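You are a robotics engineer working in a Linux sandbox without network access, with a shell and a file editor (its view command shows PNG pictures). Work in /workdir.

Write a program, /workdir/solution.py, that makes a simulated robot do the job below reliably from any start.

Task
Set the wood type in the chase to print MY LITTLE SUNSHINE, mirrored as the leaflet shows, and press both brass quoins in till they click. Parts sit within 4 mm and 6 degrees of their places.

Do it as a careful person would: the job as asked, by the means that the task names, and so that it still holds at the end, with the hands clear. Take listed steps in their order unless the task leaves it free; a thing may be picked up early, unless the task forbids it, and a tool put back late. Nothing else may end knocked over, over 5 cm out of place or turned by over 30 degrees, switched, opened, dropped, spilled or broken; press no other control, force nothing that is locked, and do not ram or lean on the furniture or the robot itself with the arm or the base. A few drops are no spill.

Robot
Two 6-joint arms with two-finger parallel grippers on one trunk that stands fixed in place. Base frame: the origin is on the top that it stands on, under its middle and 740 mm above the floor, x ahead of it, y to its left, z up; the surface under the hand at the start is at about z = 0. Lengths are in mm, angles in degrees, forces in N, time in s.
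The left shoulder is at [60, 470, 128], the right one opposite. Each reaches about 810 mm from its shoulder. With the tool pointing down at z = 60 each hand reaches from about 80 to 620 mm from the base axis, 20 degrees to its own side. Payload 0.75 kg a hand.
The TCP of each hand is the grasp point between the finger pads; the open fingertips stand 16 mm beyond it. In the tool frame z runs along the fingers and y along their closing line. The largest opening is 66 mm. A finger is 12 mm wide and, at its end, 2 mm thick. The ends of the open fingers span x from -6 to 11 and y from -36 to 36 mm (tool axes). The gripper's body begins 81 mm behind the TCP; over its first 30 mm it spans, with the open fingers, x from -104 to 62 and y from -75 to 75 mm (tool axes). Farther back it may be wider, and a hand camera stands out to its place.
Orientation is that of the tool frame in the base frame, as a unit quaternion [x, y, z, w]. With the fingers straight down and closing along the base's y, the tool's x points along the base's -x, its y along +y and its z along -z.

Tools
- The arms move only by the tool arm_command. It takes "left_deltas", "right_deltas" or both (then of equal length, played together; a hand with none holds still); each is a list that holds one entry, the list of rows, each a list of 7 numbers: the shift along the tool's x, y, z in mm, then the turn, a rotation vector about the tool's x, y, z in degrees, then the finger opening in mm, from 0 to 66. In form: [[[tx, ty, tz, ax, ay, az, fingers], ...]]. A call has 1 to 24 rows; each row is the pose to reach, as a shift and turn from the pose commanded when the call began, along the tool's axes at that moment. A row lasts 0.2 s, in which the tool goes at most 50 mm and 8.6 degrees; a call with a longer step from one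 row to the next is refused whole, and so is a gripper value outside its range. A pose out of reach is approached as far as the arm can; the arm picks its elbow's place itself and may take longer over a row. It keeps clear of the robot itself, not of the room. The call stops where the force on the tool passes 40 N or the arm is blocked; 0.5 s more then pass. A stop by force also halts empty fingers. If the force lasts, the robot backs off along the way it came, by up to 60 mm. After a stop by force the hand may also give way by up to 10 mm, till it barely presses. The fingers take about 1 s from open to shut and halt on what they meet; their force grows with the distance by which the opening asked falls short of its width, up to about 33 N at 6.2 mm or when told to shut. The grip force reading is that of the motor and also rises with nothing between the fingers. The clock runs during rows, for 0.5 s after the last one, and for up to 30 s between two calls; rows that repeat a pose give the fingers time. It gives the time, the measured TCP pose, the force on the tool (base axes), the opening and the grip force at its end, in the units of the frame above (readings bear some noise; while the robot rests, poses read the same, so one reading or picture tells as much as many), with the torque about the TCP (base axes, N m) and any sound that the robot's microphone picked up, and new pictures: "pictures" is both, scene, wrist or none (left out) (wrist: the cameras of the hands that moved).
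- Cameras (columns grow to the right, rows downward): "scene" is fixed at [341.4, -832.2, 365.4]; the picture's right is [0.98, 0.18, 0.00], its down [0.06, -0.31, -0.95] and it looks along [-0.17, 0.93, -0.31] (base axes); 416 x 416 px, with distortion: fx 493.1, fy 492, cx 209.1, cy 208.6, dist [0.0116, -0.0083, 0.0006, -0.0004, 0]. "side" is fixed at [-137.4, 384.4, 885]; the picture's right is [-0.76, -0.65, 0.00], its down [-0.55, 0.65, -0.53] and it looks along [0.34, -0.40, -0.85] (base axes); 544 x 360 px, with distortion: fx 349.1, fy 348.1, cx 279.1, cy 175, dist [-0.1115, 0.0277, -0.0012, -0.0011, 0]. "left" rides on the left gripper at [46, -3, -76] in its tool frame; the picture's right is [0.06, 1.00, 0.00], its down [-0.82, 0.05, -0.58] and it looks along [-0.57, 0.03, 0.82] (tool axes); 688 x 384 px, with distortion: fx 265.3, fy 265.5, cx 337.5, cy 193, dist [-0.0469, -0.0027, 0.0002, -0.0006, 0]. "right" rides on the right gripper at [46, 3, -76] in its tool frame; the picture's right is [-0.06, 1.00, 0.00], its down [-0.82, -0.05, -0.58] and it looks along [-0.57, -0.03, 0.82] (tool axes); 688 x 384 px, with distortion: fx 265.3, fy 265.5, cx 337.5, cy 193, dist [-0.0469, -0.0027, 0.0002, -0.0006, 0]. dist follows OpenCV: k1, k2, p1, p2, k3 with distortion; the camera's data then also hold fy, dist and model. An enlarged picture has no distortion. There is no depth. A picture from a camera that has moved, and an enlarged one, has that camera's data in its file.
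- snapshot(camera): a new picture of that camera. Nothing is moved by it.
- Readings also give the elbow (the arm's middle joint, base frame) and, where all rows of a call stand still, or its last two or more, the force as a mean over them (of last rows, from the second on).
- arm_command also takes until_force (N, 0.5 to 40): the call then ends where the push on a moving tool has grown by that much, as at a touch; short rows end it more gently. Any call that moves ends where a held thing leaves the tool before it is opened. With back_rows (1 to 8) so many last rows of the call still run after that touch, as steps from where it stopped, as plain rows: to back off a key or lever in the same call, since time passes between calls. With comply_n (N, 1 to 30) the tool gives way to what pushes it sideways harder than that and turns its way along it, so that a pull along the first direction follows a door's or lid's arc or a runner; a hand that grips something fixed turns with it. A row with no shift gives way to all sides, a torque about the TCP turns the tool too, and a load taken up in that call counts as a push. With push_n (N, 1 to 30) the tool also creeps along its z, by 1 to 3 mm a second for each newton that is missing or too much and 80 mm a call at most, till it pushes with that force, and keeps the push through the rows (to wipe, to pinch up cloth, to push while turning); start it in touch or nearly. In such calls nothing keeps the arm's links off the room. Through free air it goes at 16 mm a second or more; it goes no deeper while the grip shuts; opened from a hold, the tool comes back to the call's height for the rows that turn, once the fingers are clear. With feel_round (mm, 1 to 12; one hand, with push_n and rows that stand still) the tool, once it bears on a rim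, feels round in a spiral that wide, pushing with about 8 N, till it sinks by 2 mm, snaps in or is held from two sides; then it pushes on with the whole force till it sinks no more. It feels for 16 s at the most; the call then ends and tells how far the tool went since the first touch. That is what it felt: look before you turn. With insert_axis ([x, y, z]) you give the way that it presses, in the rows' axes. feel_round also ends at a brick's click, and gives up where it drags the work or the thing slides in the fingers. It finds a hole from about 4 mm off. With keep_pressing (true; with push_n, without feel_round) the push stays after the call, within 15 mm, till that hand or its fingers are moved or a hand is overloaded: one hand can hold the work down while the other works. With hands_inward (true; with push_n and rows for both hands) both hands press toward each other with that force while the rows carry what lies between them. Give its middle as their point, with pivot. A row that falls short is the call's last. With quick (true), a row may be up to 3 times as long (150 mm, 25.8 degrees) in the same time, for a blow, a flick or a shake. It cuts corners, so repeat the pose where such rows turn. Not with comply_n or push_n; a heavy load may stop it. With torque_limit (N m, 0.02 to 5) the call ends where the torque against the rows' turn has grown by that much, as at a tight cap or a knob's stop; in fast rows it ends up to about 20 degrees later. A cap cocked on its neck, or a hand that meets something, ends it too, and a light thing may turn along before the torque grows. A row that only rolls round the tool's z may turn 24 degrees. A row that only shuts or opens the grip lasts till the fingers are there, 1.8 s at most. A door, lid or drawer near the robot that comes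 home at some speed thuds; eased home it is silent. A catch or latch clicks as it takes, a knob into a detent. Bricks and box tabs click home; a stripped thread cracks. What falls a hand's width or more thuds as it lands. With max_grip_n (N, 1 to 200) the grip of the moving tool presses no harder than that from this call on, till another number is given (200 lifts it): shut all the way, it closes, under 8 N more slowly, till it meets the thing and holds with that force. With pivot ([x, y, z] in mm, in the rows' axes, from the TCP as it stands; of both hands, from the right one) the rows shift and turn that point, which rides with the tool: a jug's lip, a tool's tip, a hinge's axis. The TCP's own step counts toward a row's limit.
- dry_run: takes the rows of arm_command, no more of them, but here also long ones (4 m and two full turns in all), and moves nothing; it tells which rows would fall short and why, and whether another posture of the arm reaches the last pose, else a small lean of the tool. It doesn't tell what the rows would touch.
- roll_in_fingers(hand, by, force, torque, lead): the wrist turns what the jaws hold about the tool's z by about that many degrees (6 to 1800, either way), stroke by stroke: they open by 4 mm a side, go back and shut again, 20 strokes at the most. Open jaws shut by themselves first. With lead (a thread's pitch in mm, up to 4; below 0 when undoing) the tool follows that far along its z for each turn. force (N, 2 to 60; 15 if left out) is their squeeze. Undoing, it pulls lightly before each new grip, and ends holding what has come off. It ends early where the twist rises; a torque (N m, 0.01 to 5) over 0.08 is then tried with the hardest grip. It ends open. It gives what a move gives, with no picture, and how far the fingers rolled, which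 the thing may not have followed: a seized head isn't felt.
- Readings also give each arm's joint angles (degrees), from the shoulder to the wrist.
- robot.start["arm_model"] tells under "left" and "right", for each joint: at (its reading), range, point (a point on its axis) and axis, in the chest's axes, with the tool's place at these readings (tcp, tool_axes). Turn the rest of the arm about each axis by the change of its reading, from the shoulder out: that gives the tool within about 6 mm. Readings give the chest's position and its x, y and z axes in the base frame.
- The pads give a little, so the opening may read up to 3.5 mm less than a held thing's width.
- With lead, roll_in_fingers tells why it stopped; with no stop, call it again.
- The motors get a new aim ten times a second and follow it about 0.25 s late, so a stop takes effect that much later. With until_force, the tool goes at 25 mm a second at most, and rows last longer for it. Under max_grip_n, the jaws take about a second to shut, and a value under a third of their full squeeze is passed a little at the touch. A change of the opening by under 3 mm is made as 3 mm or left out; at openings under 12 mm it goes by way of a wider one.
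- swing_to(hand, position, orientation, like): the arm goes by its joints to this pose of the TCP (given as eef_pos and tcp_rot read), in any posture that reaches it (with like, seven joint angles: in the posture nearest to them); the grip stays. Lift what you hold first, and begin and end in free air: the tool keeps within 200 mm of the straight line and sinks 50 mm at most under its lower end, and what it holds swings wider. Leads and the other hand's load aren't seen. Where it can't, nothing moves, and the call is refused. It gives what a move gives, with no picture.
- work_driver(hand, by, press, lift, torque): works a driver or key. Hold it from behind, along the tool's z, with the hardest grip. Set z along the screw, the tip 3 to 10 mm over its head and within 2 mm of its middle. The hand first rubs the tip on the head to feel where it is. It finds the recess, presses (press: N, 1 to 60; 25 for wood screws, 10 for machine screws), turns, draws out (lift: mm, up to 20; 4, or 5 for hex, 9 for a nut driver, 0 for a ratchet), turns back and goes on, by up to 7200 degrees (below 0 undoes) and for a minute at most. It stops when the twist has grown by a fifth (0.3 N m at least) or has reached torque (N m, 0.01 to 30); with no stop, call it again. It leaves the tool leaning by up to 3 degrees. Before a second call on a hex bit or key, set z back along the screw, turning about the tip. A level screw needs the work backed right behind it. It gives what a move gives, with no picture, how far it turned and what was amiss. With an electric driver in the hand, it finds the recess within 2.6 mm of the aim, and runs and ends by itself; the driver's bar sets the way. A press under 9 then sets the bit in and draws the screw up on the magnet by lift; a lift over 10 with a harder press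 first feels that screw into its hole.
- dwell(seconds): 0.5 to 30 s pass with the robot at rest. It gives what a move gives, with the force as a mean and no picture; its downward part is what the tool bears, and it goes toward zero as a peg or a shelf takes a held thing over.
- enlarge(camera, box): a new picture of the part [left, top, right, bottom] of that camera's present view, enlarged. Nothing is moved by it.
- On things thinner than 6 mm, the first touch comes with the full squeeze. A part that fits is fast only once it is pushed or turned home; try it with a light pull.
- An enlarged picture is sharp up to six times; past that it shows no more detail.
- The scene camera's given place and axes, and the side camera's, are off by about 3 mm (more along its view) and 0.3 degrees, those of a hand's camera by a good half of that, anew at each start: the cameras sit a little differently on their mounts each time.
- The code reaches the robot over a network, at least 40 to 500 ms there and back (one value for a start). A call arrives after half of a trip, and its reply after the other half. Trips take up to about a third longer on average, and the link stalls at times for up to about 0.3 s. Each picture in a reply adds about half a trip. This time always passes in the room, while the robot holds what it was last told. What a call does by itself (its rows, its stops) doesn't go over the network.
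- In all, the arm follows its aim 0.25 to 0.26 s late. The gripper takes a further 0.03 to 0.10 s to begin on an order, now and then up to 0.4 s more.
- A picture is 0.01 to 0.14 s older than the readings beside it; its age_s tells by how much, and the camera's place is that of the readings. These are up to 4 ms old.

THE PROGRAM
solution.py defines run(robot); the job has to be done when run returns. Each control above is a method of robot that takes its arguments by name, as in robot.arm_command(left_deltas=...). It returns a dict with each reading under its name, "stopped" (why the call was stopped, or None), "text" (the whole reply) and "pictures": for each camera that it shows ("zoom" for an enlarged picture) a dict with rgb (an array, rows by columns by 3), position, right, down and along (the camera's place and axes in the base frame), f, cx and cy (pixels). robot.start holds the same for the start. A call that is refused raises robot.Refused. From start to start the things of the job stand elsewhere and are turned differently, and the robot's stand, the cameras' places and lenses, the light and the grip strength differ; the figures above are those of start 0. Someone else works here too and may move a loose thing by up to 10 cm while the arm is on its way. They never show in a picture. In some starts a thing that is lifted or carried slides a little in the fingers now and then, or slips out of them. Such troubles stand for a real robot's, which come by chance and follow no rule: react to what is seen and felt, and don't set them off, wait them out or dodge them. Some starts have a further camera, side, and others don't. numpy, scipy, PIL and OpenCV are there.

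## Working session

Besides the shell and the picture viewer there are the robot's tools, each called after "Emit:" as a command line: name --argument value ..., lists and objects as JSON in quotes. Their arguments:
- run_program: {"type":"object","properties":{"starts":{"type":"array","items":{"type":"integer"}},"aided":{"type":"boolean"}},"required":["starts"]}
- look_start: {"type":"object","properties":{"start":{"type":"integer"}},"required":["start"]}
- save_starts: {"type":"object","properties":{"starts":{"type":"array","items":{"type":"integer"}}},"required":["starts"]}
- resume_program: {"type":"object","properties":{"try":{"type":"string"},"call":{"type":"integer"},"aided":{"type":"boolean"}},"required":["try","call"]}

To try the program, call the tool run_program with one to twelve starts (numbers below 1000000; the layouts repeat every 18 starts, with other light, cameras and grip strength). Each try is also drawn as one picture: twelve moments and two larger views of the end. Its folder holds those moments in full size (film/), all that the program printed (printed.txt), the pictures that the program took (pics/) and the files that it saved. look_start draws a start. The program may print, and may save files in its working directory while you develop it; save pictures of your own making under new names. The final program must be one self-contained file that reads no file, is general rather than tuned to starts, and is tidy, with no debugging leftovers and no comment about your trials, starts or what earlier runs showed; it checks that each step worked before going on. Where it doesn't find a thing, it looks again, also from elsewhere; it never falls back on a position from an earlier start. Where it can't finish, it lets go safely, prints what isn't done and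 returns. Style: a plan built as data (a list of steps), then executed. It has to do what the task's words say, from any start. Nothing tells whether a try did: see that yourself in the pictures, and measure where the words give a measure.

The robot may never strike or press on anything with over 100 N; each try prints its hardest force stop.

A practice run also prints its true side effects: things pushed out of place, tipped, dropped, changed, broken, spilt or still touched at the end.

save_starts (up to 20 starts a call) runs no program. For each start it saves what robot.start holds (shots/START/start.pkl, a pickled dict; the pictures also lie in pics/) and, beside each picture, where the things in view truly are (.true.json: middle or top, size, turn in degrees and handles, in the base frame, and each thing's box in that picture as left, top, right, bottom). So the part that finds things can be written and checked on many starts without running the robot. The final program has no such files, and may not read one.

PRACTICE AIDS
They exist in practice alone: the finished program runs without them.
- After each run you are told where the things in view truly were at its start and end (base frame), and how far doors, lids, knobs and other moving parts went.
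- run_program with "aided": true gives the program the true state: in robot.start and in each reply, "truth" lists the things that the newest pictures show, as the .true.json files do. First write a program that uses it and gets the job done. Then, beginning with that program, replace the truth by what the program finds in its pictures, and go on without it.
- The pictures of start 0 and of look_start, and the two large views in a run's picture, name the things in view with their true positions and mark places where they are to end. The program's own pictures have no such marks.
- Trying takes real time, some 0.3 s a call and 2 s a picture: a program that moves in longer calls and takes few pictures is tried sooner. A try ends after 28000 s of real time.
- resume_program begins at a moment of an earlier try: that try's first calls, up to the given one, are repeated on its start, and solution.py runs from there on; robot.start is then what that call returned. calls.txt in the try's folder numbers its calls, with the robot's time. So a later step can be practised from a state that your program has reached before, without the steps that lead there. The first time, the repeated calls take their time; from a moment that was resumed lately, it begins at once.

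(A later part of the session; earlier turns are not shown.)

```bash
cd /workdir; ls runs | tail -5; cat dev/x1.py; cat runs/017_start24/trace.txt | cut -c1-260 | head -80
```

```text
015_start21
016_start24
016_start28
016_start35
017_start24
def tq(job,arm,p,tag):
    view = arm.expect(arm.T)
    half = min(max(32, view.scale(p) * 30), view.size[1] / 2 - 1)
    middle = np.clip(view.project(p), half, view.size - half - 1)
    r=job.robot.enlarge(camera=arm.side, box=[int(e) for e in np.r_[middle - half, middle + half]])
    arm._view(r['pictures']['zoom'])
    tr=r.get('truth') or []
    tr=tr.get('things',tr) if isinstance(tr,dict) else tr
    say('TRUTH',tag,[{k:v for k,v in t.items() if k not in('box','handles')} for t in tr if 'quoin' in t['name'] or 'chase' in t['name'] or 'letter e' in t['name']],[t['name'] for t in tr][:20])
def lock(self,row):
    quoin=self.bench.rows[row][-1];p=quoin.T[:3,3]
    arm,T=self.press_pose(carry(quoin.T,Z*quoin.half[2]))
    for dy in (0,2.5):
        self.travel(arm,hover(T),WIDE_OPEN)
        tq(self,arm,p,'before')
        seen=self.see_in_row(arm,row,9) or quoin
        T2=shifted(T,(seen.T-quoin.T)[:3,3]*(1,1,0)+Y*dy)
        arm.glide(shifted(T2,Z*30),grip=0,rest=6)
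        arm.glide(shifted(T2,Z*6),step=12)
        arm.settle(shifted(T2,Z*6),(1.2,1.2,2),4)
        arm.glide(shifted(T2,-Z*2),step=3)
        tq(self,arm,p,'touch')
        ok=arm.press(14)
        tq(self,arm,p,'pressed')
        arm.recover()
        if ok: break
    self.travel(arm,hover(T),WIDE_OPEN)
    tq(self,arm,p,'after')
Job.lock=lock
EDIT=lambda p:p[:25]
 682 1070.9  === step 23 press the quoin of row 1 in wall 983
 682 1070.9  lock 0
 686 1081.1   TRUTH before [{'name': 'letter e type block', 'centre': [274.0, 30.0, 22.0], 'size': [15.0, 22.0, 23.0], 'yaw': -90.0, 'tilt': 0, 'foot_top_z': [10.0, 33.0]}] ['letter m type block', 'letter y type block', 'blank spacing block', 'letter l type bl
 687 1081.1   see_in_row left 0 9 -> <quoin [274.3  47.2  20. ] tilt0 yaw1 h s0.78 m0.96>  
 688 1083.6   glide T[277.3  47.2  76.6] -> None off[-0.4  0.1 -4.5] F[-0.6  0.   2.5] w0.0 
 689 1085.0   glide T[277.3  47.2  52.6] -> None off[ 0.  -0.4 -1.7] F[ 0.9 -4.4  6.2] w0.0 
 689 1085.0   settle T[277.3  47.2  52.6] (1.2 1.2 2) 4 -> True off[ 0.  -0.4 -1.7] 
 690 1086.8   glide T[277.3  47.2  44.6] -> None off[ 0.4 -0.9  0.8] F[ 2.1 -9.6 13. ] w0.0 
 691 1086.8   TRUTH touch [{'name': 'letter e type block', 'centre': [274.0, 30.0, 22.0], 'size': [15.0, 22.0, 23.0], 'yaw': -90.0, 'tilt': 0, 'foot_top_z': [10.0, 33.0]}] ['letter m type block', 'letter y type block', 'blank spacing block', 'letter l type blo
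 692 1090.7   press 14 -> False tip[274.7  44.2  29.2] F[2.7, -10.0, 19.5] 
 693 1090.7   TRUTH pressed [{'name': 'letter e type block', 'centre': [274.0, 30.0, 22.0], 'size': [15.0, 22.0, 23.0], 'yaw': -90.0, 'tilt': 0, 'foot_top_z': [10.0, 33.0]}] ['letter m type block', 'letter y type block', 'blank spacing block', 'letter l type b
 693 1090.7   recover
 694 1092.8    glide T[277.7  44.4  90.2] -> None off[ -0.4   6.4 -20.5] F[-1.6  2.1 -8.2] w0.0 
 695 1094.8    glide T[277.6  50.1 114.7] -> None off[ 2.2 -2.3 13.6] F[-0.7  1.4 -9.2] w0.0 
 698 1097.2   TRUTH before [{'name': 'letter e type block', 'centre': [274.0, 30.0, 22.0], 'size': [15.0, 22.0, 23.0], 'yaw': -90.0, 'tilt': 0, 'foot_top_z': [10.0, 33.0]}] ['letter m type block', 'letter y type block', 'blank spacing block', 'letter l type bl
 699 1097.2   see_in_row left 0 9 -> <quoin [274.3  46.9  20. ] tilt0 yaw1 h s0.65 m0.97>  
 700 1099.7   glide T[277.3  49.4  76.6] -> None off[-1.8  0.9 -3.7] F[-0.2  1.1  4.2] w0.0 
 701 1101.0   glide T[277.3  49.4  52.6] -> None off[-1.   0.2 -1.7] F[ 0.8 -4.3  5.6] w0.0 
 701 1101.0   settle T[277.3  49.4  52.6] (1.2 1.2 2) 4 -> True off[-1.   0.2 -1.7] 
 702 1102.6   glide T[277.3  49.4  44.6] -> None off[-0.9 -0.3  0.8] F[ 2.4 -7.8 16.1] w0.0 
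 703 1102.6   TRUTH touch [{'name': 'letter e type block', 'centre': [274.0, 30.0, 22.0], 'size': [15.0, 22.0, 23.0], 'yaw': -90.0, 'tilt': 0, 'foot_top_z': [10.0, 33.0]}] ['letter m type block', 'letter y type block', 'blank spacing block', 'letter l type blo
 704 1106.5   press 14 -> False tip[273.7  48.3  29.3] F[0.0, -5.5, 18.4] 
 705 1106.5   TRUTH pressed [{'name': 'letter e type block', 'centre': [275.0, 30.0, 22.0], 'size': [15.0, 22.0, 23.0], 'yaw': -90.0, 'tilt': 0, 'foot_top_z': [10.0, 33.0]}] ['letter m type block', 'letter y type block', 'blank spacing block', 'letter l type b
 705 1106.5   recover
 706 1108.6    glide T[276.7  48.4  90.3] -> None off[ -0.2   4.5 -19.3] F[-1.7  1.1 -8.4] w0.0 
 707 1110.6    glide T[276.6  52.4 115.9] -> None off[ 2.5 -2.7 15.6] F[ 4.5 -9.6 -2.4] w0.0 
 710 1113.0   TRUTH after [{'name': 'letter e type block', 'centre': [275.0, 30.0, 22.0], 'size': [15.0, 22.0, 23.0], 'yaw': -90.0, 'tilt': 0, 'foot_top_z': [10.0, 33.0]}] ['letter m type block', 'letter y type block', 'blank spacing block', 'letter l type blo
 710 1113.0  === step 24 press the quoin of row 2 in wall 1059
 710 1113.0  lock 1
 712 1114.9   TRUTH before [{'name': 'letter e type block', 'centre': [275.0, 30.0, 22.0], 'size': [15.0, 22.0, 23.0], 'yaw': -90.0, 'tilt': 0, 'foot_top_z': [10.0, 33.0]}] ['letter m type block', 'letter y type block', 'blank spacing block', 'letter l type bl
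 713 1114.9   see_in_row left 1 9 -> <quoin [226.   53.5  20.4] tilt0 yaw0 h s0.79 m0.94>  
 714 1117.4   glide T[229.   53.5  76.6] -> None off[-2.4  2.  -3.6] F[1.6 0.2 4.9] w0.0 
 715 1118.8   glide T[229.   53.5  52.6] -> None off[-1.1  0.2 -1.8] F[ 0.7 -4.4  6.1] w0.0 
 715 1118.8   settle T[229.   53.5  52.6] (1.2 1.2 2) 4 -> True off[-1.1  0.2 -1.8] 
 716 1120.4   glide T[229.   53.5  44.6] -> None off[-0.7 -0.1  0.9] F[ 1.  -6.8 13.5] w0.0 
 717 1120.4   TRUTH touch [{'name': 'letter e type block', 'centre': [275.0, 30.0, 22.0], 'size': [15.0, 22.0, 23.0], 'yaw': -90.0, 'tilt': 0, 'foot_top_z': [10.0, 33.0]}] ['letter m type block', 'letter y type block', 'blank spacing block', 'letter l type blo
 718 1124.3    TEXT ['heard: snap']
 718 1124.3   press 14 -> True tip[225.5  52.8  28.7] F[-1.3, -3.0, 18.7] 
 719 1124.3   TRUTH pressed [{'name': 'letter e type block', 'centre': [275.0, 29.0, 22.0], 'size': [15.0, 22.0, 23.0], 'yaw': -90.0, 'tilt': 0, 'foot_top_z': [10.0, 33.0]}] ['letter m type block', 'letter y type block', 'blank spacing block', 'letter l type b
 719 1124.3   recover
 720 1126.4    glide T[228.5  52.9  89.7] -> None off[  0.3   5.2 -18.4] F[-1.3  1.8 -8.7] w0.0 
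 721 1128.4    glide T[228.9  57.6 116.3] -> None off[ 1.8 -2.9 13.1] F[ -1.4   0.9 -10.1] w0.0 
 724 1130.8   TRUTH after [{'name': 'letter e type block', 'centre': [275.0, 29.0, 22.0], 'size': [15.0, 22.0, 23.0], 'yaw': -90.0, 'tilt': 0, 'foot_top_z': [10.0, 33.0]}] ['letter m type block', 'letter y type block', 'blank spacing block', 'letter l type blo
 724 1130.8  end wall 1094
 724 1130.8  loose <A [318.8 214.   17.7] tilt0 yaw3 h s0.96 m0.97>
 724 1130.8  loose <R [378.3 269.4  17.8] tilt0 yaw-4 h s0.90 m0.98>
 724 1130.8  loose <O [378.4 160.   17.6] tilt0 yaw-178 h s0.87 m0.98>
```

```bash
cd /workdir; wc -l src/*; cat src/i_job.py
```

```text
   48 src/0_head.py
  156 src/a_geometry.py
  144 src/b_view.py
  146 src/c_chase.py
  299 src/d_parts.py
  211 src/e_arm.py
  159 src/f_bench.py
  290 src/g_look.py
  133 src/h_job.py
  418 src/i_job.py
 2004 total


# ======================================================================================
# The job
# ======================================================================================

ROWS = [["M", "Y", "blank", "L", "I", "T", "T", "L", "E", "quoin"],
        ["S", "U", "N", "S", "H", "I", "N", "E", "heart", "quoin"]]
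NEEDED = Counter(sum(ROWS, []))
SPARES = Counter(name for name in SHAPES if name not in NEEDED)
IN_ROW = rot(Z * -90)           # a set part's axes in the chase: the top of its letter points away
GRIP_FORCE = 22
PRESS_FORCES = (14, 22, 28, 30)


class Job(Planner):
    """Sets the type and locks it."""

    def __init__(self, robot):
        super().__init__(robot)
        self.lost_at = None         # where a part was last missed or dropped
        self.puzzles = []           # boxes whose marks didn't show, each with whether all its sides are bare
        self.clicked = set()

    # ---------------------------------------------------------------- stock

    def missing(self, wanted=NEEDED):
        return wanted - Counter(part.kind.name for part in self.bench.parts if part.kind)

    def take_stock(self):
        self.survey(lambda: len(self.bench.parts) >= (NEEDED + SPARES).total())
        self.identify_all()

    def identify_all(self):
        """Names the boxes that have no name yet, for as long as parts are missing."""
        while self.missing():
            boxes = [box for box in self.bench.loose
                     if box.kind is None and not any(overlap(box, other) for other, _ in self.puzzles)]
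            if not boxes:
                return
            box, bare = self.identify(min(boxes, key=lambda box: box.T[1, 3] * -self.working.sign))
            blank = bare and self.missing()["blank"] and same_shape(box, KINDS["blank"])
            if blank:
                self.bench.forget(box)
                self.bench.loose.append(blank)
            elif box and box.kind is None:
                self.puzzles.append((box, bare))

    def turn_puzzles(self, found):
        """Lays the boxes whose marks don't show where they can be seen from all sides, or on another side."""
        puzzles, self.puzzles = self.puzzles, []
        for box in self.bench.loose:
            for puzzle, bare in puzzles:
                if box.kind is None and overlap(box, puzzle):
                    move = (bare and self.tip_move(box)) or self.shift_move(box)
                    if move and self.handle(box, move) and found():
                        return

    def find(self, name, near):
        """A loose part of that name: one that stands if there is one, else the nearest. Searches if need be."""

        def known():
            return [part for part in self.bench.loose if part.kind is KINDS[name]]

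        def found():
            if not known():
                self.identify_all()
            return bool(known())

        for doubt in (1, 1, 2, 2):
            if not found() and self.lost_at is not None:
                self.survey(found, self.lost_at, doubt)
            if not found() and not self.missing(SPARES):
                self.turn_puzzles(found)
            if not found():
                self.survey(found, None, doubt)
            if not found() and doubt > 1:
                self.turn_puzzles(found)
        if not found():
            raise Unfinished(f"no {name} was found")
        return min(known(), key=lambda part: np.linalg.norm(part.T[:3, 3] - near) - 500 * part.T[2, 2])

    # ---------------------------------------------------------------- handling

    def handle(self, part, move, row=None):
        """Carries out a move, to its site or into a row. False if it didn't get that far."""
        try:
            if not self.pick(part, move):
                return False
            if move.site is None:
                self.insert(move, row)
            else:
                self.put_down(move)
            return True
        except Stopped as stop:
            print(f"A move was stopped and is begun anew: {stop}")
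            self.clear_hand()
            return False

    def clear_hand(self):
        """Gets the working hand into free air, and lays down what it still holds."""
        arm = self.working
        for _ in range(3):
            self.lost_at = carry(arm.T, FINGERTIP) * (1, 1, 0)
            arm.recover()
            if not (arm.held and grips(arm, arm.held, inv(arm.held.T))):
                arm.held = None
                return
            self.measure_held(arm)
            grasp = inv(arm.held.T)
            hold = 0, arm.q, Move(arm, grasp, width_held(arm.held, grasp) + 12, None)
            move = self.interim_move(arm.held, arm.T[:3, 3], [hold], SIDES)
            if move:
                with contextlib.suppress(Stopped):
                    return self.put_down(move)
        raise Unfinished("a part couldn't be laid down")

    def pick(self, part, move):
        """Looks at a part once more, takes it and lifts it. False if it wasn't as expected."""
        arm = move.arm
        self.travel(arm, hover(part.T @ move.grasp), WIDE_OPEN)
        seen, _ = self.observe(arm, part.T[:3, 3], part)
        if seen is None or seen.kind is not part.kind:
            self.lost_at = part.T[:3, 3]
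            return False
        if part.kind and part.kind.symmetric and seen.T[:3, 0] @ part.T[:3, 0] < 0:
            self.bench.forget(seen)
            seen = seen._replace(T=seen.T @ pose(R=rot(Z * 180)))
            self.bench.loose.append(seen)
        if (apart(part.T, seen.T) > (7, 12)).any():
            return False
        T = seen.T @ move.grasp
        arm.glide(shifted(T, Z * 18), grip=move.opening)
        arm.settle(shifted(T, Z * 18), (1.5, 1.5, 4), 2)
        arm.glide(T, step=8)
        arm.settle(T, 1.2, 3)
        arm.relax()
        middle = carry(inv(arm.T), seen.T[:3, 3])
        arm.send([arm.aim] * 2, 0, max_grip_n=GRIP_FORCE)
        if not grips(arm, part, move.grasp):
            if part.kind is None:
                self.bench.forget(seen)
            self.let_go(arm, move.opening)
            return False
        self.bench.forget(seen)
        arm.held = seen._replace(T=pose(middle * (1, 0, 1), move.grasp[:3, :3].T))
        arm.glide(shifted(T, Z * 8), self.raised(arm, T), step=12, rest=0)
        return True

    def let_go(self, arm, opening):
        """Opens the fingers and rises clear."""
        arm.relax()
        arm.held = None
        arm.send([arm.aim], opening)
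        arm.glide(shifted(arm.T, Z * 14), shifted(arm.T, Z * 55), step=14)

    def measure_held(self, arm):
        """Finds how the part really sits in the fingers."""
        held = arm.held
        if not grips(arm, held, inv(held.T)):
            raise Stopped("the part has left the fingers")
        view = arm.zoom(carry(arm.T, held.T[:3, 3]), 56)
        view.T = view.mount
        middle, across = held.T[:3, 3], abs(held.T[1, :3]) > 0.7
        boxes = [(rot(Y * turn) @ held.T[:3, :3], held.half, middle[2] + depth)
                 for turn in range(-30, 31, 3) for depth in (-4, 0, 4, 8)]
        guesses = [held.T] + [T for _, T, _ in search_boxes(view, middle, 8, boxes, 3)]
        best = best_fit(view, guesses, held, np.r_[np.where(across, 2, 3), np.where(across, 5, 0.8)])
        if best and best.share + best.match > 0.6:
            arm.held = best

    def put_down(self, move):
        """Carries the held part to its site, sets it down and looks how it came to rest."""
        arm = move.arm
        self.travel(arm, self.raised(arm, move.site @ move.grasp))
        self.measure_held(arm)
        part, T = arm.held._replace(T=move.site), move.site @ inv(arm.held.T)
        if self.fits(arm, T, move.opening, room=-2) is None:
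            T = move.site @ move.grasp
            T = shifted(T, Z * (MAT_TOP - carry(T @ arm.held.T, CORNERS * part.half)[:, 2].min()))
        arm.glide(shifted(T, Z * 5), step=12)
        arm.settle(shifted(T, Z * 5), 2, 2)
        arm.glide(shifted(T, -Z), step=3)
        arm.relax()
        arm.held = None
        self.bench.loose.append(part)
        arm.send([arm.aim], move.opening)
        arm.glide(shifted(T, Z * 18))
        arm.glide(hover(T), step=14, grip=WIDE_OPEN)
        if self.observe(arm, move.site[:3, 3], part, 14)[0] is None:
            self.lost_at = move.site[:3, 3]

    # ---------------------------------------------------------------- the rows

    def next_slot(self, row):
        """A row's next place in the chase's frame, beside the last part as that really stands."""
        parts = self.bench.rows[row]
        play = (inv(self.bench.chase) @ parts[-1].T - tight_slot(row, len(parts) - 1))[1, 3] if parts else 0
        return shifted(tight_slot(row, len(parts)), Y * max(play, -1))

    def follow_chase(self, arm):
        """Looks for the whole chase from where the hand is, and tells whether it has been moved."""
        seen = sight_chase(arm.snapshot())
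        moved = seen is not None and (apart(self.bench.chase, on_table(seen.T)) > (2.5, 1.2)).any()
        if moved:
            self.bench.move_chase(on_table(seen.T))
        return moved

    def see_chase(self, arm):
        """The chase's pose as the hand that holds a part above it sees it."""
        view, chase, T = arm.snapshot(), self.bench.chase, arm.T
        view.blockers = self.bench.blockers(chase[:3, 3], 200)
        view.blockers.append(part_box(arm.held._replace(T=view.tool @ arm.held.T)))
        seen = fit_chase(view, chase, (3, 2.1, 1.5, 1.2), (2, 0.05, 0.5, 0.1, 0.2, 0.5))
        if seen and seen.share > 0.5 and seen.count > 60:
            return seen.T
        arm.glide(shifted(T, Z * 90))
        if self.follow_chase(arm):
            raise Stopped("the chase has been moved")
        arm.glide(T)
        return chase

    def insert(self, move, row):
        """Sets the held part into its row. It goes in on a lean, low edge first, and is swept to that wall."""
        arm, kind, number = move.arm, move.arm.held.kind, len(self.bench.rows[row])
        slot, last, clicks = self.next_slot(row), number == len(ROWS[row]) - 1, arm.clicks
        foot, tight = slot[:3, 3] - Z * kind.half[2], tight_slot(row, number)[1, 3] - slot[1, 3]
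        self.travel(arm, self.raised(arm, self.bench.chase @ shifted(slot, Y * 4) @ move.grasp))
        for side in (1, -1, 1):
            self.measure_held(arm)
            chase = self.see_chase(arm)

            def tool(x, y, z, lean=0):
                placed = pose(foot + (side * x, y, z), rot(Y * side * lean)) @ pose(-foot) @ slot
                return chase @ placed @ inv(arm.held.T)

            arm.glide(tool(-2.5, 4, 28, 6))
            arm.settle(tool(-2.5, 4, 28, 6), (2, 1.5, 3), 3)
            arm.glide(tool(-2.5, 4, 13, 6), step=6)
            y = tight + 1.6 if last else 4
            if last:
                arm.glide(tool(-2.5, tight - 2, 13, 6), step=2)
            arm.settle(tool(-2.5, y, 13, 6), (1.2, 0.7 if last else 1.5, 2.5), 4)
            arm.glide(tool(-2.5, y, 5, 6), tool(3, y, 4, 6), tool(1.5, y, -1.5, 2), tool(0, y, -2), step=2.5)
            if carry(inv(chase) @ arm.T @ arm.held.T, -Z * kind.half[2])[2] < SEAT + 4:
                break
            arm.glide(tool(0, y, 20), tool(0, 4, 34), step=10)
        if not last:
            arm.glide(tool(0, min(tight, 0) - 2.5, -0.5), step=2)
        part = arm.held._replace(T=self.bench.chase @ inv(chase) @ arm.T @ arm.held.T)
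        self.let_go(arm, move.opening)
        if last and arm.clicks > clicks:
            self.clicked.add(row)
        self.check_set(arm, row, part)

    def check_set(self, arm, row, part):
        """Looks whether a part that was let go sits in its row; else it is a loose one again."""
        number = len(self.bench.rows[row])
        for arm in itertools.chain([arm], itertools.islice(self.look_over(part.T[:3, 3]), 2)):
            seen = self.see_in_row(arm, row, number)
            if seen:
                return self.add_to_row(row, seen)
        if self.observe(arm, part.T[:3, 3], reach=14)[0] is None:
            self.lost_at = part.T[:3, 3]

    def add_to_row(self, row, part):
        """Notes a part as set. Those before it have been pushed tight by it."""
        bench = self.bench
        bench.loose = [other for other in bench.loose if not overlap(part, other)]
        bench.rows[row] = [other._replace(T=bench.chase @ tight_slot(row, number))
                           for number, other in enumerate(bench.rows[row])] + [part]

    def see_in_row(self, arm, row, number):
        """The part that belongs in a place of a row, if the hand camera shows it sitting there."""
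        bench, kind = self.bench, KINDS[ROWS[row][number]]
        slot = bench.chase @ tight_slot(row, number)
        if arm.expect(arm.T).shows(carry(slot, CORNERS * kind.half)).mean() < 0.6:
            return None
        view = arm.zoom(slot[:3, 3])
        view.blockers = [box for box in bench.blockers(slot[:3, 3], 70)
                         if np.linalg.norm(box[0][:3, 3] - slot[:3, 3]) > 9] + [bench.chase_box()]
        guesses = [slot @ pose(X * shift) for shift in (0, 2, -2, -4)]
        guesses.append(slot @ pose(match_face(view, slot, kind, 8)[1]))
        part = best_fit(view, guesses, Part(kind, slot, kind.half, 0, 0), (2, 1.5, 1.5, 1.5, 1.5, 2))
        if part and sits(part, slot) and (part.match > LEAST_MATCH if kind.marks else part.share > 0.7):
            return rested(view, part, [CHASE_TOP + SEAT])
        return None

    def set_part(self, row, number):
        """Brings a part into its place in a row, by as many moves as that takes."""
        bench, name = self.bench, ROWS[row][number]
        for _ in range(16):
            slot = bench.chase @ self.next_slot(row)
            part = self.find(name, slot[:3, 3])
            strays = [other for other in bench.loose if other.kind and other is not part and bench.on_chase(other)]
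            if sits(part, bench.chase @ tight_slot(row, number)):
                self.add_to_row(row, part)
            elif move := strays and self.shift_move(strays[0]):
                self.handle(strays[0], move)
            elif move := self.next_move(part, slot):
                self.handle(part, move, row)
            else:
                raise Unfinished(f"no hand can take the {name}")
            if len(bench.rows[row]) > number:
                return
        raise Unfinished(f"the {name} didn't go into its place")

    def astray(self):
        """The places (row, number) of the set parts that no picture shows there now."""
        places = [(row, number) for row, parts in enumerate(self.bench.rows) for number in range(len(parts))]
        for arm in itertools.islice(self.look_over(self.bench.chase[:3, 3], 110), 5):
            self.follow_chase(arm)
            places = [place for place in places if not self.see_in_row(arm, *place)]
            if not places:
                break
        return places

    def mend_rows(self):
        """Looks over the set type. From a part on that is out of place, its row is set anew."""
        bench, places = self.bench, self.astray()
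        for row, parts in enumerate(list(bench.rows)):
            wrong = [number for its_row, number in places if its_row == row]
            if wrong:
                bench.rows[row], self.lost_at = parts[:wrong[0]], parts[wrong[0]].T[:3, 3]
                bench.loose += [part for number, part in enumerate(parts) if number > wrong[0] and number not in wrong]
                for number in range(wrong[0], len(parts)):
                    self.set_part(row, number)

    def press_pose(self, top):
        """An arm and its pose for the fingertips to bear on a point, lying across the row if that can be."""
        options = []
        for arm, yaw in itertools.product(self.arms, range(0, 360, 90)):
            R = self.bench.chase[:3, :3] @ hand_down(yaw)
            T = pose(top - R @ FINGERTIP, R)
            q = arm.reach(shifted(T, Z * 45))
            if q is not None:
                options.append((self.effort(arm, q) + 5 * strain(q) + 8 * (yaw % 180 > 0), arm, T))
        return min(options, key=lambda option: option[0])[1:]

    def lock(self, row):
        """Presses a row's quoin down with the shut fingers, harder each time, till it clicks."""
        for _ in range(3):
            if row in self.clicked:
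                return
            quoin = self.bench.rows[row][-1]
            arm, T = self.press_pose(carry(quoin.T, Z * quoin.half[2]))
            try:
                self.travel(arm, hover(T), WIDE_OPEN)
                seen = self.see_in_row(arm, row, len(ROWS[row]) - 1) or quoin
                T = shifted(T, (seen.T - quoin.T)[:3, 3] * (1, 1, 0))
                arm.glide(shifted(T, Z * 30), grip=0, rest=6)
                arm.glide(shifted(T, Z * 6), step=12)
                arm.settle(shifted(T, Z * 6), (1.2, 1.2, 2), 4)
                arm.glide(shifted(T, -Z * 2), step=3)
                if any(arm.press(force) for force in PRESS_FORCES):
                    self.clicked.add(row)
            except Stopped as stop:
                print(f"A press was stopped and is begun anew: {stop}")
            self.working.recover()
        if row not in self.clicked:
            raise Unfinished("the quoin didn't click")

    def proofread(self):
        """Looks over the locked type once more."""
        places = self.astray()
        if places:
            raise Unfinished("not seen in place: " + ", ".join(f"{ROWS[row][n]} in row {row + 1}" for row, n in places))

    def retire(self):
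        """Lays down what a hand still holds and takes the hands clear, as far as that can be done."""
        with contextlib.suppress(Unfinished, Stopped, self.robot.Refused):
            if self.working:
                self.clear_hand()
            self.park()


def tight_slot(row, number):
    """A part's pose in the chase's frame when its row is pushed tight."""
    *before, kind = (KINDS[name] for name in ROWS[row][:number + 1])
    along = sum(2 * other.half[0] for other in before) + kind.half[0] - CHASE_INNER_HALF[1]
    return pose((CHANNELS[row][0], along, SEAT + kind.half[2]), IN_ROW)


def sits(part, slot):
    """Whether a part stands down in its channel, the right way round, at a slot or a little before it."""
    offs = [unscrew(inv(slot) @ part.T @ pose(R=rot(Z * turn))) for turn in (0, 180 * part.kind.symmetric)]
    return any((abs(off + (2, 0, 1, 0, 0, 0)) < (5.5, 3, 5, 5, 5, 5)).all() for off in offs)


def grips(arm, part, grasp):
    """Whether the fingers' opening agrees with the part that they are to hold."""
    return -4.5 < arm.opening - width_held(part, grasp) < 2


def build_plan():
    """The job as a list of steps: what each is called, what does it, and with what."""
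    rows = list(enumerate(ROWS))
    return [("find the chase and gauge the arms", Job.calibrate, ()),
            ("find the parts", Job.take_stock, ()),
            *((f"set {name} in row {row + 1}", Job.set_part, (row, number))
              for row, names in rows for number, name in enumerate(names[:-1])),
            ("look over the type", Job.mend_rows, ()),
            *((f"set the quoin of row {row + 1}", Job.set_part, (row, len(names) - 1)) for row, names in rows),
            *((f"press the quoin of row {row + 1} in", Job.lock, (row,)) for row, _ in rows),
            ("proofread", Job.proofread, ()),
            ("take the hands clear", Job.park, ())]


def run(robot):
    job, plan = Job(robot), build_plan()
    for number, (title, action, arguments) in enumerate(plan):
        try:
            action(job, *arguments)
        except (Unfinished, Stopped, robot.Refused) as trouble:
            job.retire()
            print(f"Not done ({trouble}): " + "; ".join(step[0] for step in plan[number:]))
            return
    print("All steps are done.")
```

```bash
cd /workdir; cat src/e_arm.py; ls runs/017_start24 runs/017_start24/pics | head -50
```

```text
# ======================================================================================
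# Arms: soft joints are commanded ahead of their goal, by their sag and their friction
# ======================================================================================

WIDE_OPEN = 66.0
JOINT_STEP = 8.2                        # in longer rows the joints fall behind
FINGERTIP = np.array([3.0, 0, 16])      # the middle between the fingers' ends, in the tool frame


class Stopped(Exception):
    """A move ended early."""


class Arm:
    """One arm. Its poses are true ones: the errors that the gauge has found are taken out."""

    # Degrees of sag per 100 mm of lever of the elbow, the wrist and the tool; degrees of friction.
    SAG = np.array([[0, 0, 0], [0.11, 0.14, 0.1], [0, 0.06, 0.06], [0, 0, 0.28], [0, 0, 0.08], [0, 0, 0]])
    FRICTION, FRICTION_BY_LEVER = np.array([0.15, 0.3, 0.38, 0.1, 0.24, 0.2]), np.array([0, 0.2, 0.06, 0, 0, 0])
    LOWEST, HIGHEST = np.array([-170, -98, 20, -80, 12, -168]), np.array([170, 66, 165, 80, 121, 168])

    def __init__(self, robot, side):
        self.robot, self.side = robot, side
        self.sign = 1 if side == "left" else -1
        self.chain = Chain(robot.start, side)
        self.errors, self.clicks = np.zeros(18), 0
        self.read(robot.start)
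        self.lens = View(robot.start["pictures"][side])
        self.mount = inv(self.chain.forward(self.q)) @ self.lens.reported
        self.aim, self.sense, self.grip = self.q, np.zeros(6), WIDE_OPEN
        self.held = None            # the part in the fingers, with its pose in the tool frame

    def read(self, reply):
        """Takes the joints from a reply, made finer with the help of the tool's pose."""
        q = np.array(reply[f"{self.side}_joint angles"])[Chain.JOINTS]
        T, J = self.chain.jacobian(q)
        turn = Rotation.from_quat(reply[f"{self.side}_tcp_rot"]).as_matrix() @ T[:3, :3].T
        error = np.r_[reply[f"{self.side}_eef_pos"] - T[:3, 3], rotvec(turn)]
        weighted = J.T / np.repeat([0.08, 0.15], 3) ** 2
        self.q = q + np.linalg.solve(weighted @ J + np.eye(6) / 0.04 ** 2, weighted @ error)
        self.opening = reply[f"{self.side}_grip_width"]
        self.clicks += any(sound in (reply.get("heard") or "") for sound in ("click", "snap"))

    def tool_pose(self, q):
        return screw(self.errors[12:]) @ self.chain.forward(q + self.errors[:6])

    @property
    def T(self):
        return self.tool_pose(self.q)

    def camera_pose(self, q, errors):
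        return screw(errors[12:]) @ self.chain.forward(q + errors[:6]) @ self.mount @ screw(errors[6:12])

    def joints(self, T, near=None):
        """The joint readings that go with a pose, or None if it is out of reach."""
        T = inv(screw(self.errors[12:])) @ T
        q = self.chain.solve(T) if near is None else self.chain.refine(T, near + self.errors[:6])
        return None if q is None else q - self.errors[:6]

    def reach(self, T):
        """The same, but only well within the joints' ranges and with room for the elbow."""
        q = self.joints(T)
        within = q is not None and (q > self.LOWEST).all() and (q < self.HIGHEST).all()
        return q if within and self.elbow_room(q) > 5 else None

    def elbow_room(self, q):
        """How much farther the elbow may swing out; a wall may stand right beside the arm's foot."""
        return 540 - abs(self.chain.frames(q)[2][2, 1])

    def lead(self, q, sense):
        """How far the command has to be ahead for the joints to move in that sense; 0 holds them."""
        T, axes, points = self.chain.frames(q)
        arms = np.array([points[2], points[4], T[:3, 3]]) - points[:, None]
        levers = (np.cross(arms, Z) * axes[:, None]).sum(-1) / 100
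        return (self.SAG * levers).sum(1) + sense * (self.FRICTION + self.FRICTION_BY_LEVER * abs(levers[:, 2]))

    def send(self, aims, grip=None, **options):
        """Plays joint commands as rows, with more rows between those that lie far apart."""
        self.grip = self.grip if grip is None else float(np.clip(grip, 0, WIDE_OPEN))
        aims = list(aims)
        while aims:
            origin, rows = inv(self.chain.forward(self.aim)), [np.zeros(6)]
            while aims:
                row = unscrew(origin @ self.chain.forward(aims[0]))
                count = int(max(np.linalg.norm((row - rows[-1]).reshape(2, 3), axis=1) / (49, 8.5))) + 1
                if len(rows) > 1 and (len(rows) + count > 25 or np.linalg.norm(row[3:]) > 160):
                    break
                rows += list(np.linspace(rows[-1], row, count + 1)[1:])
                self.aim = aims.pop(0)
            deltas = {f"{self.side}_deltas": [[[*map(float, row), self.grip] for row in rows[1:]]]}
            reply = self.robot.arm_command(**deltas, **options)
            self.read(reply)
            if reply["stopped"]:
                raise Stopped(reply["stopped"])

    def follow(self, path, grip=None, rest=2):
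        """Moves the joints through a list of places, a row each, then rests for some rows."""
        aims = []
        for last, q in itertools.pairwise([self.q, *path]):
            self.sense = np.clip(self.sense + (q - last) / 0.06, -1, 1)
            count = int(abs(q - last).max() / JOINT_STEP) + 1
            aims += list(np.linspace(last, q, count + 1)[1:] + self.lead(q, self.sense))
        self.send(aims + aims[-1:] * rest, grip)

    def line(self, poses, step, start=None):
        """Joint places along straight lines through the poses, step mm apart."""
        path, q, last = [], self.q, self.T if start is None else start
        for T in poses:
            shift, turn = T[:3, 3] - last[:3, 3], rotvec(T[:3, :3] @ last[:3, :3].T)
            count = int(max(np.linalg.norm(shift) / step, np.linalg.norm(turn) / min(step, 7))) + 1
            for t in np.arange(1, count + 1) / count:
                q = self.joints(pose(last[:3, 3] + t * shift, rot(t * turn) @ last[:3, :3]), q)
                if q is None:
                    raise Stopped("out of reach")
                path.append(q)
            last = T
        return path

    def glide(self, *poses, step=20, grip=None, rest=2):
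        self.follow(self.line(poses, step), grip, rest)

    def settle(self, T, tolerance, tries=5):
        """Corrects the joints till the fingertips lie within the tolerance (mm, base axes) of a pose."""
        goal = self.line([T], 50)[-1]
        for _ in range(tries):
            off = carry(self.T, FINGERTIP) - carry(T, FINGERTIP)
            if (abs(off) < tolerance).all() and np.linalg.norm(rotvec(self.T[:3, :3] @ T[:3, :3].T)) < 0.8:
                return True
            need = goal - self.q
            sense = np.sign(need) * (abs(need) > 0.06)
            lead = self.lead(goal, sense)
            felt = np.clip(self.aim - self.q, lead - 0.6, lead + 0.6)
            lead, self.sense = np.where(sense * self.sense > 0.5, felt, lead), sense
            self.send([goal + lead] * 3)
        return False

    def relax(self, grip=None):
        """Stays where it is and stops pushing. Then the fingers go to grip."""
        self.sense = np.zeros(6)
        self.send([self.q + self.lead(self.q, 0)])
        if grip is not None:
            self.send([self.aim], grip)

    def swing(self, q):
        """Goes by the joints through free air. This also makes the commanded pose known."""
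        self.aim, self.sense = q + self.lead(q, 0), np.zeros(6)
        T = self.chain.forward(self.aim)
        self.read(self.robot.swing_to(hand=self.side, position=T[:3, 3].tolist(),
                                      orientation=Rotation.from_matrix(T[:3, :3]).as_quat().tolist(),
                                      like=np.insert(self.aim, 2, 0).tolist()))

    def press(self, force):
        """Pushes along the fingers with a force, and tells whether something clicked."""
        before, rows = self.clicks, {f"{self.side}_deltas": [[[0] * 6 + [self.grip]] * 16]}
        self.read(self.robot.arm_command(**rows, push_n=force))
        return self.clicks > before

    def recover(self):
        """After a stop or a push the commanded pose is unknown: rises clear, and sets it anew."""
        self.aim, self.sense = self.q + self.lead(self.q, 0), np.zeros(6)
        for _ in range(4):
            if carry(self.T, FINGERTIP)[2] < 75:
                with contextlib.suppress(Stopped):
                    self.glide(shifted(self.T, Z * 45), step=10)
                self.aim = self.q + self.lead(self.q, 0)
        self.swing(self.q)

    def _view(self, picture):
        view = View(picture)
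        q = self.chain.refine(view.reported @ inv(self.mount), self.q)
        view.joints = self.q if q is None else q
        view.mount, view.T = self.mount @ screw(self.errors[6:12]), self.camera_pose(view.joints, self.errors)
        view.opening = self.opening + (4 if self.held else 0)
        return view

    def snapshot(self):
        return self._view(self.robot.snapshot(camera=self.side)["pictures"][self.side])

    def expect(self, T):
        """The view that the camera would have with the tool at T. It holds no picture of its own."""
        view = copy.copy(self.lens)
        view.mount, view.opening = self.mount @ screw(self.errors[6:12]), WIDE_OPEN
        view.T = T @ view.mount
        return view

    def zoom(self, point, span=70):
        """An enlarged picture of span mm around a point."""
        view = self.expect(self.T)
        half = min(max(32, view.scale(point) * span / 2), view.size[1] / 2 - 1)
        middle = np.clip(view.project(point), half, view.size - half - 1)
        box = [int(edge) for edge in np.r_[middle - half, middle + half]]
        return self._view(self.robot.enlarge(camera=self.side, box=box)["pictures"]["zoom"])


def hand_points(opening):
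    """Points on the hand's surface (tool frame), each with the room that it needs."""
    points = []
    for z in (16, 12, 8, 3, -3, -10, -20, -35, -50):
        wide, thick = min(5.2 + 0.39 * (16 - z), 25), 2.5 + 0.3 * (16 - z)
        points += [(3 + x * wide, side * (opening / 2 + y), z, 0.5 + 0.06 * (16 - z))
                   for x in (-1, 0, 1) for y in (0, thick) for side in (-1, 1)]
    points += [(x, y, -70, 6) for x in (-25, 0, 22) for y in range(-75, 76, 15)]
    points += [(x, y, -68, 6) for x in (40, 60) for y in (-12, 0, 12)]
    points += [(x, y, z, 6) for x, z in ((-50, -105), (-68, -100), (-86, -93), (-104, -85), (-116, -108), (-100, -135))
               for y in range(-26, 27, 13)]
    points += [(x, y, z, 12) for x in (-45, 45) for y, z in ((-75, -100), (75, -100), (-45, -160), (45, -160),
                                                           (-45, -235), (45, -235))]
    points = np.array(points, float)
    return points[:, :3], points[:, 3]
runs/017_start24:
calls.txt
film
film.png
log.pkl
pics
printed.txt
solution.py
st23.pkl
st24.pkl
start.pkl
trace.txt

runs/017_start24/pics:
739_zoom.json
739_zoom.png
743_zoom.json
743_zoom.png
744_zoom.json
744_zoom.png
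748_zoom.json
748_zoom.png
750_zoom.json
750_zoom.png
755_zoom.json
755_zoom.png
756_zoom.json
756_zoom.png
760_zoom.json
760_zoom.png
762_zoom.json
762_zoom.png
767_zoom.json
767_zoom.png
769_zoom.json
769_zoom.png
770_zoom.json
770_zoom.png
774_zoom.json
774_zoom.png
777_zoom.json
777_zoom.png
782_zoom.json
782_zoom.png
```

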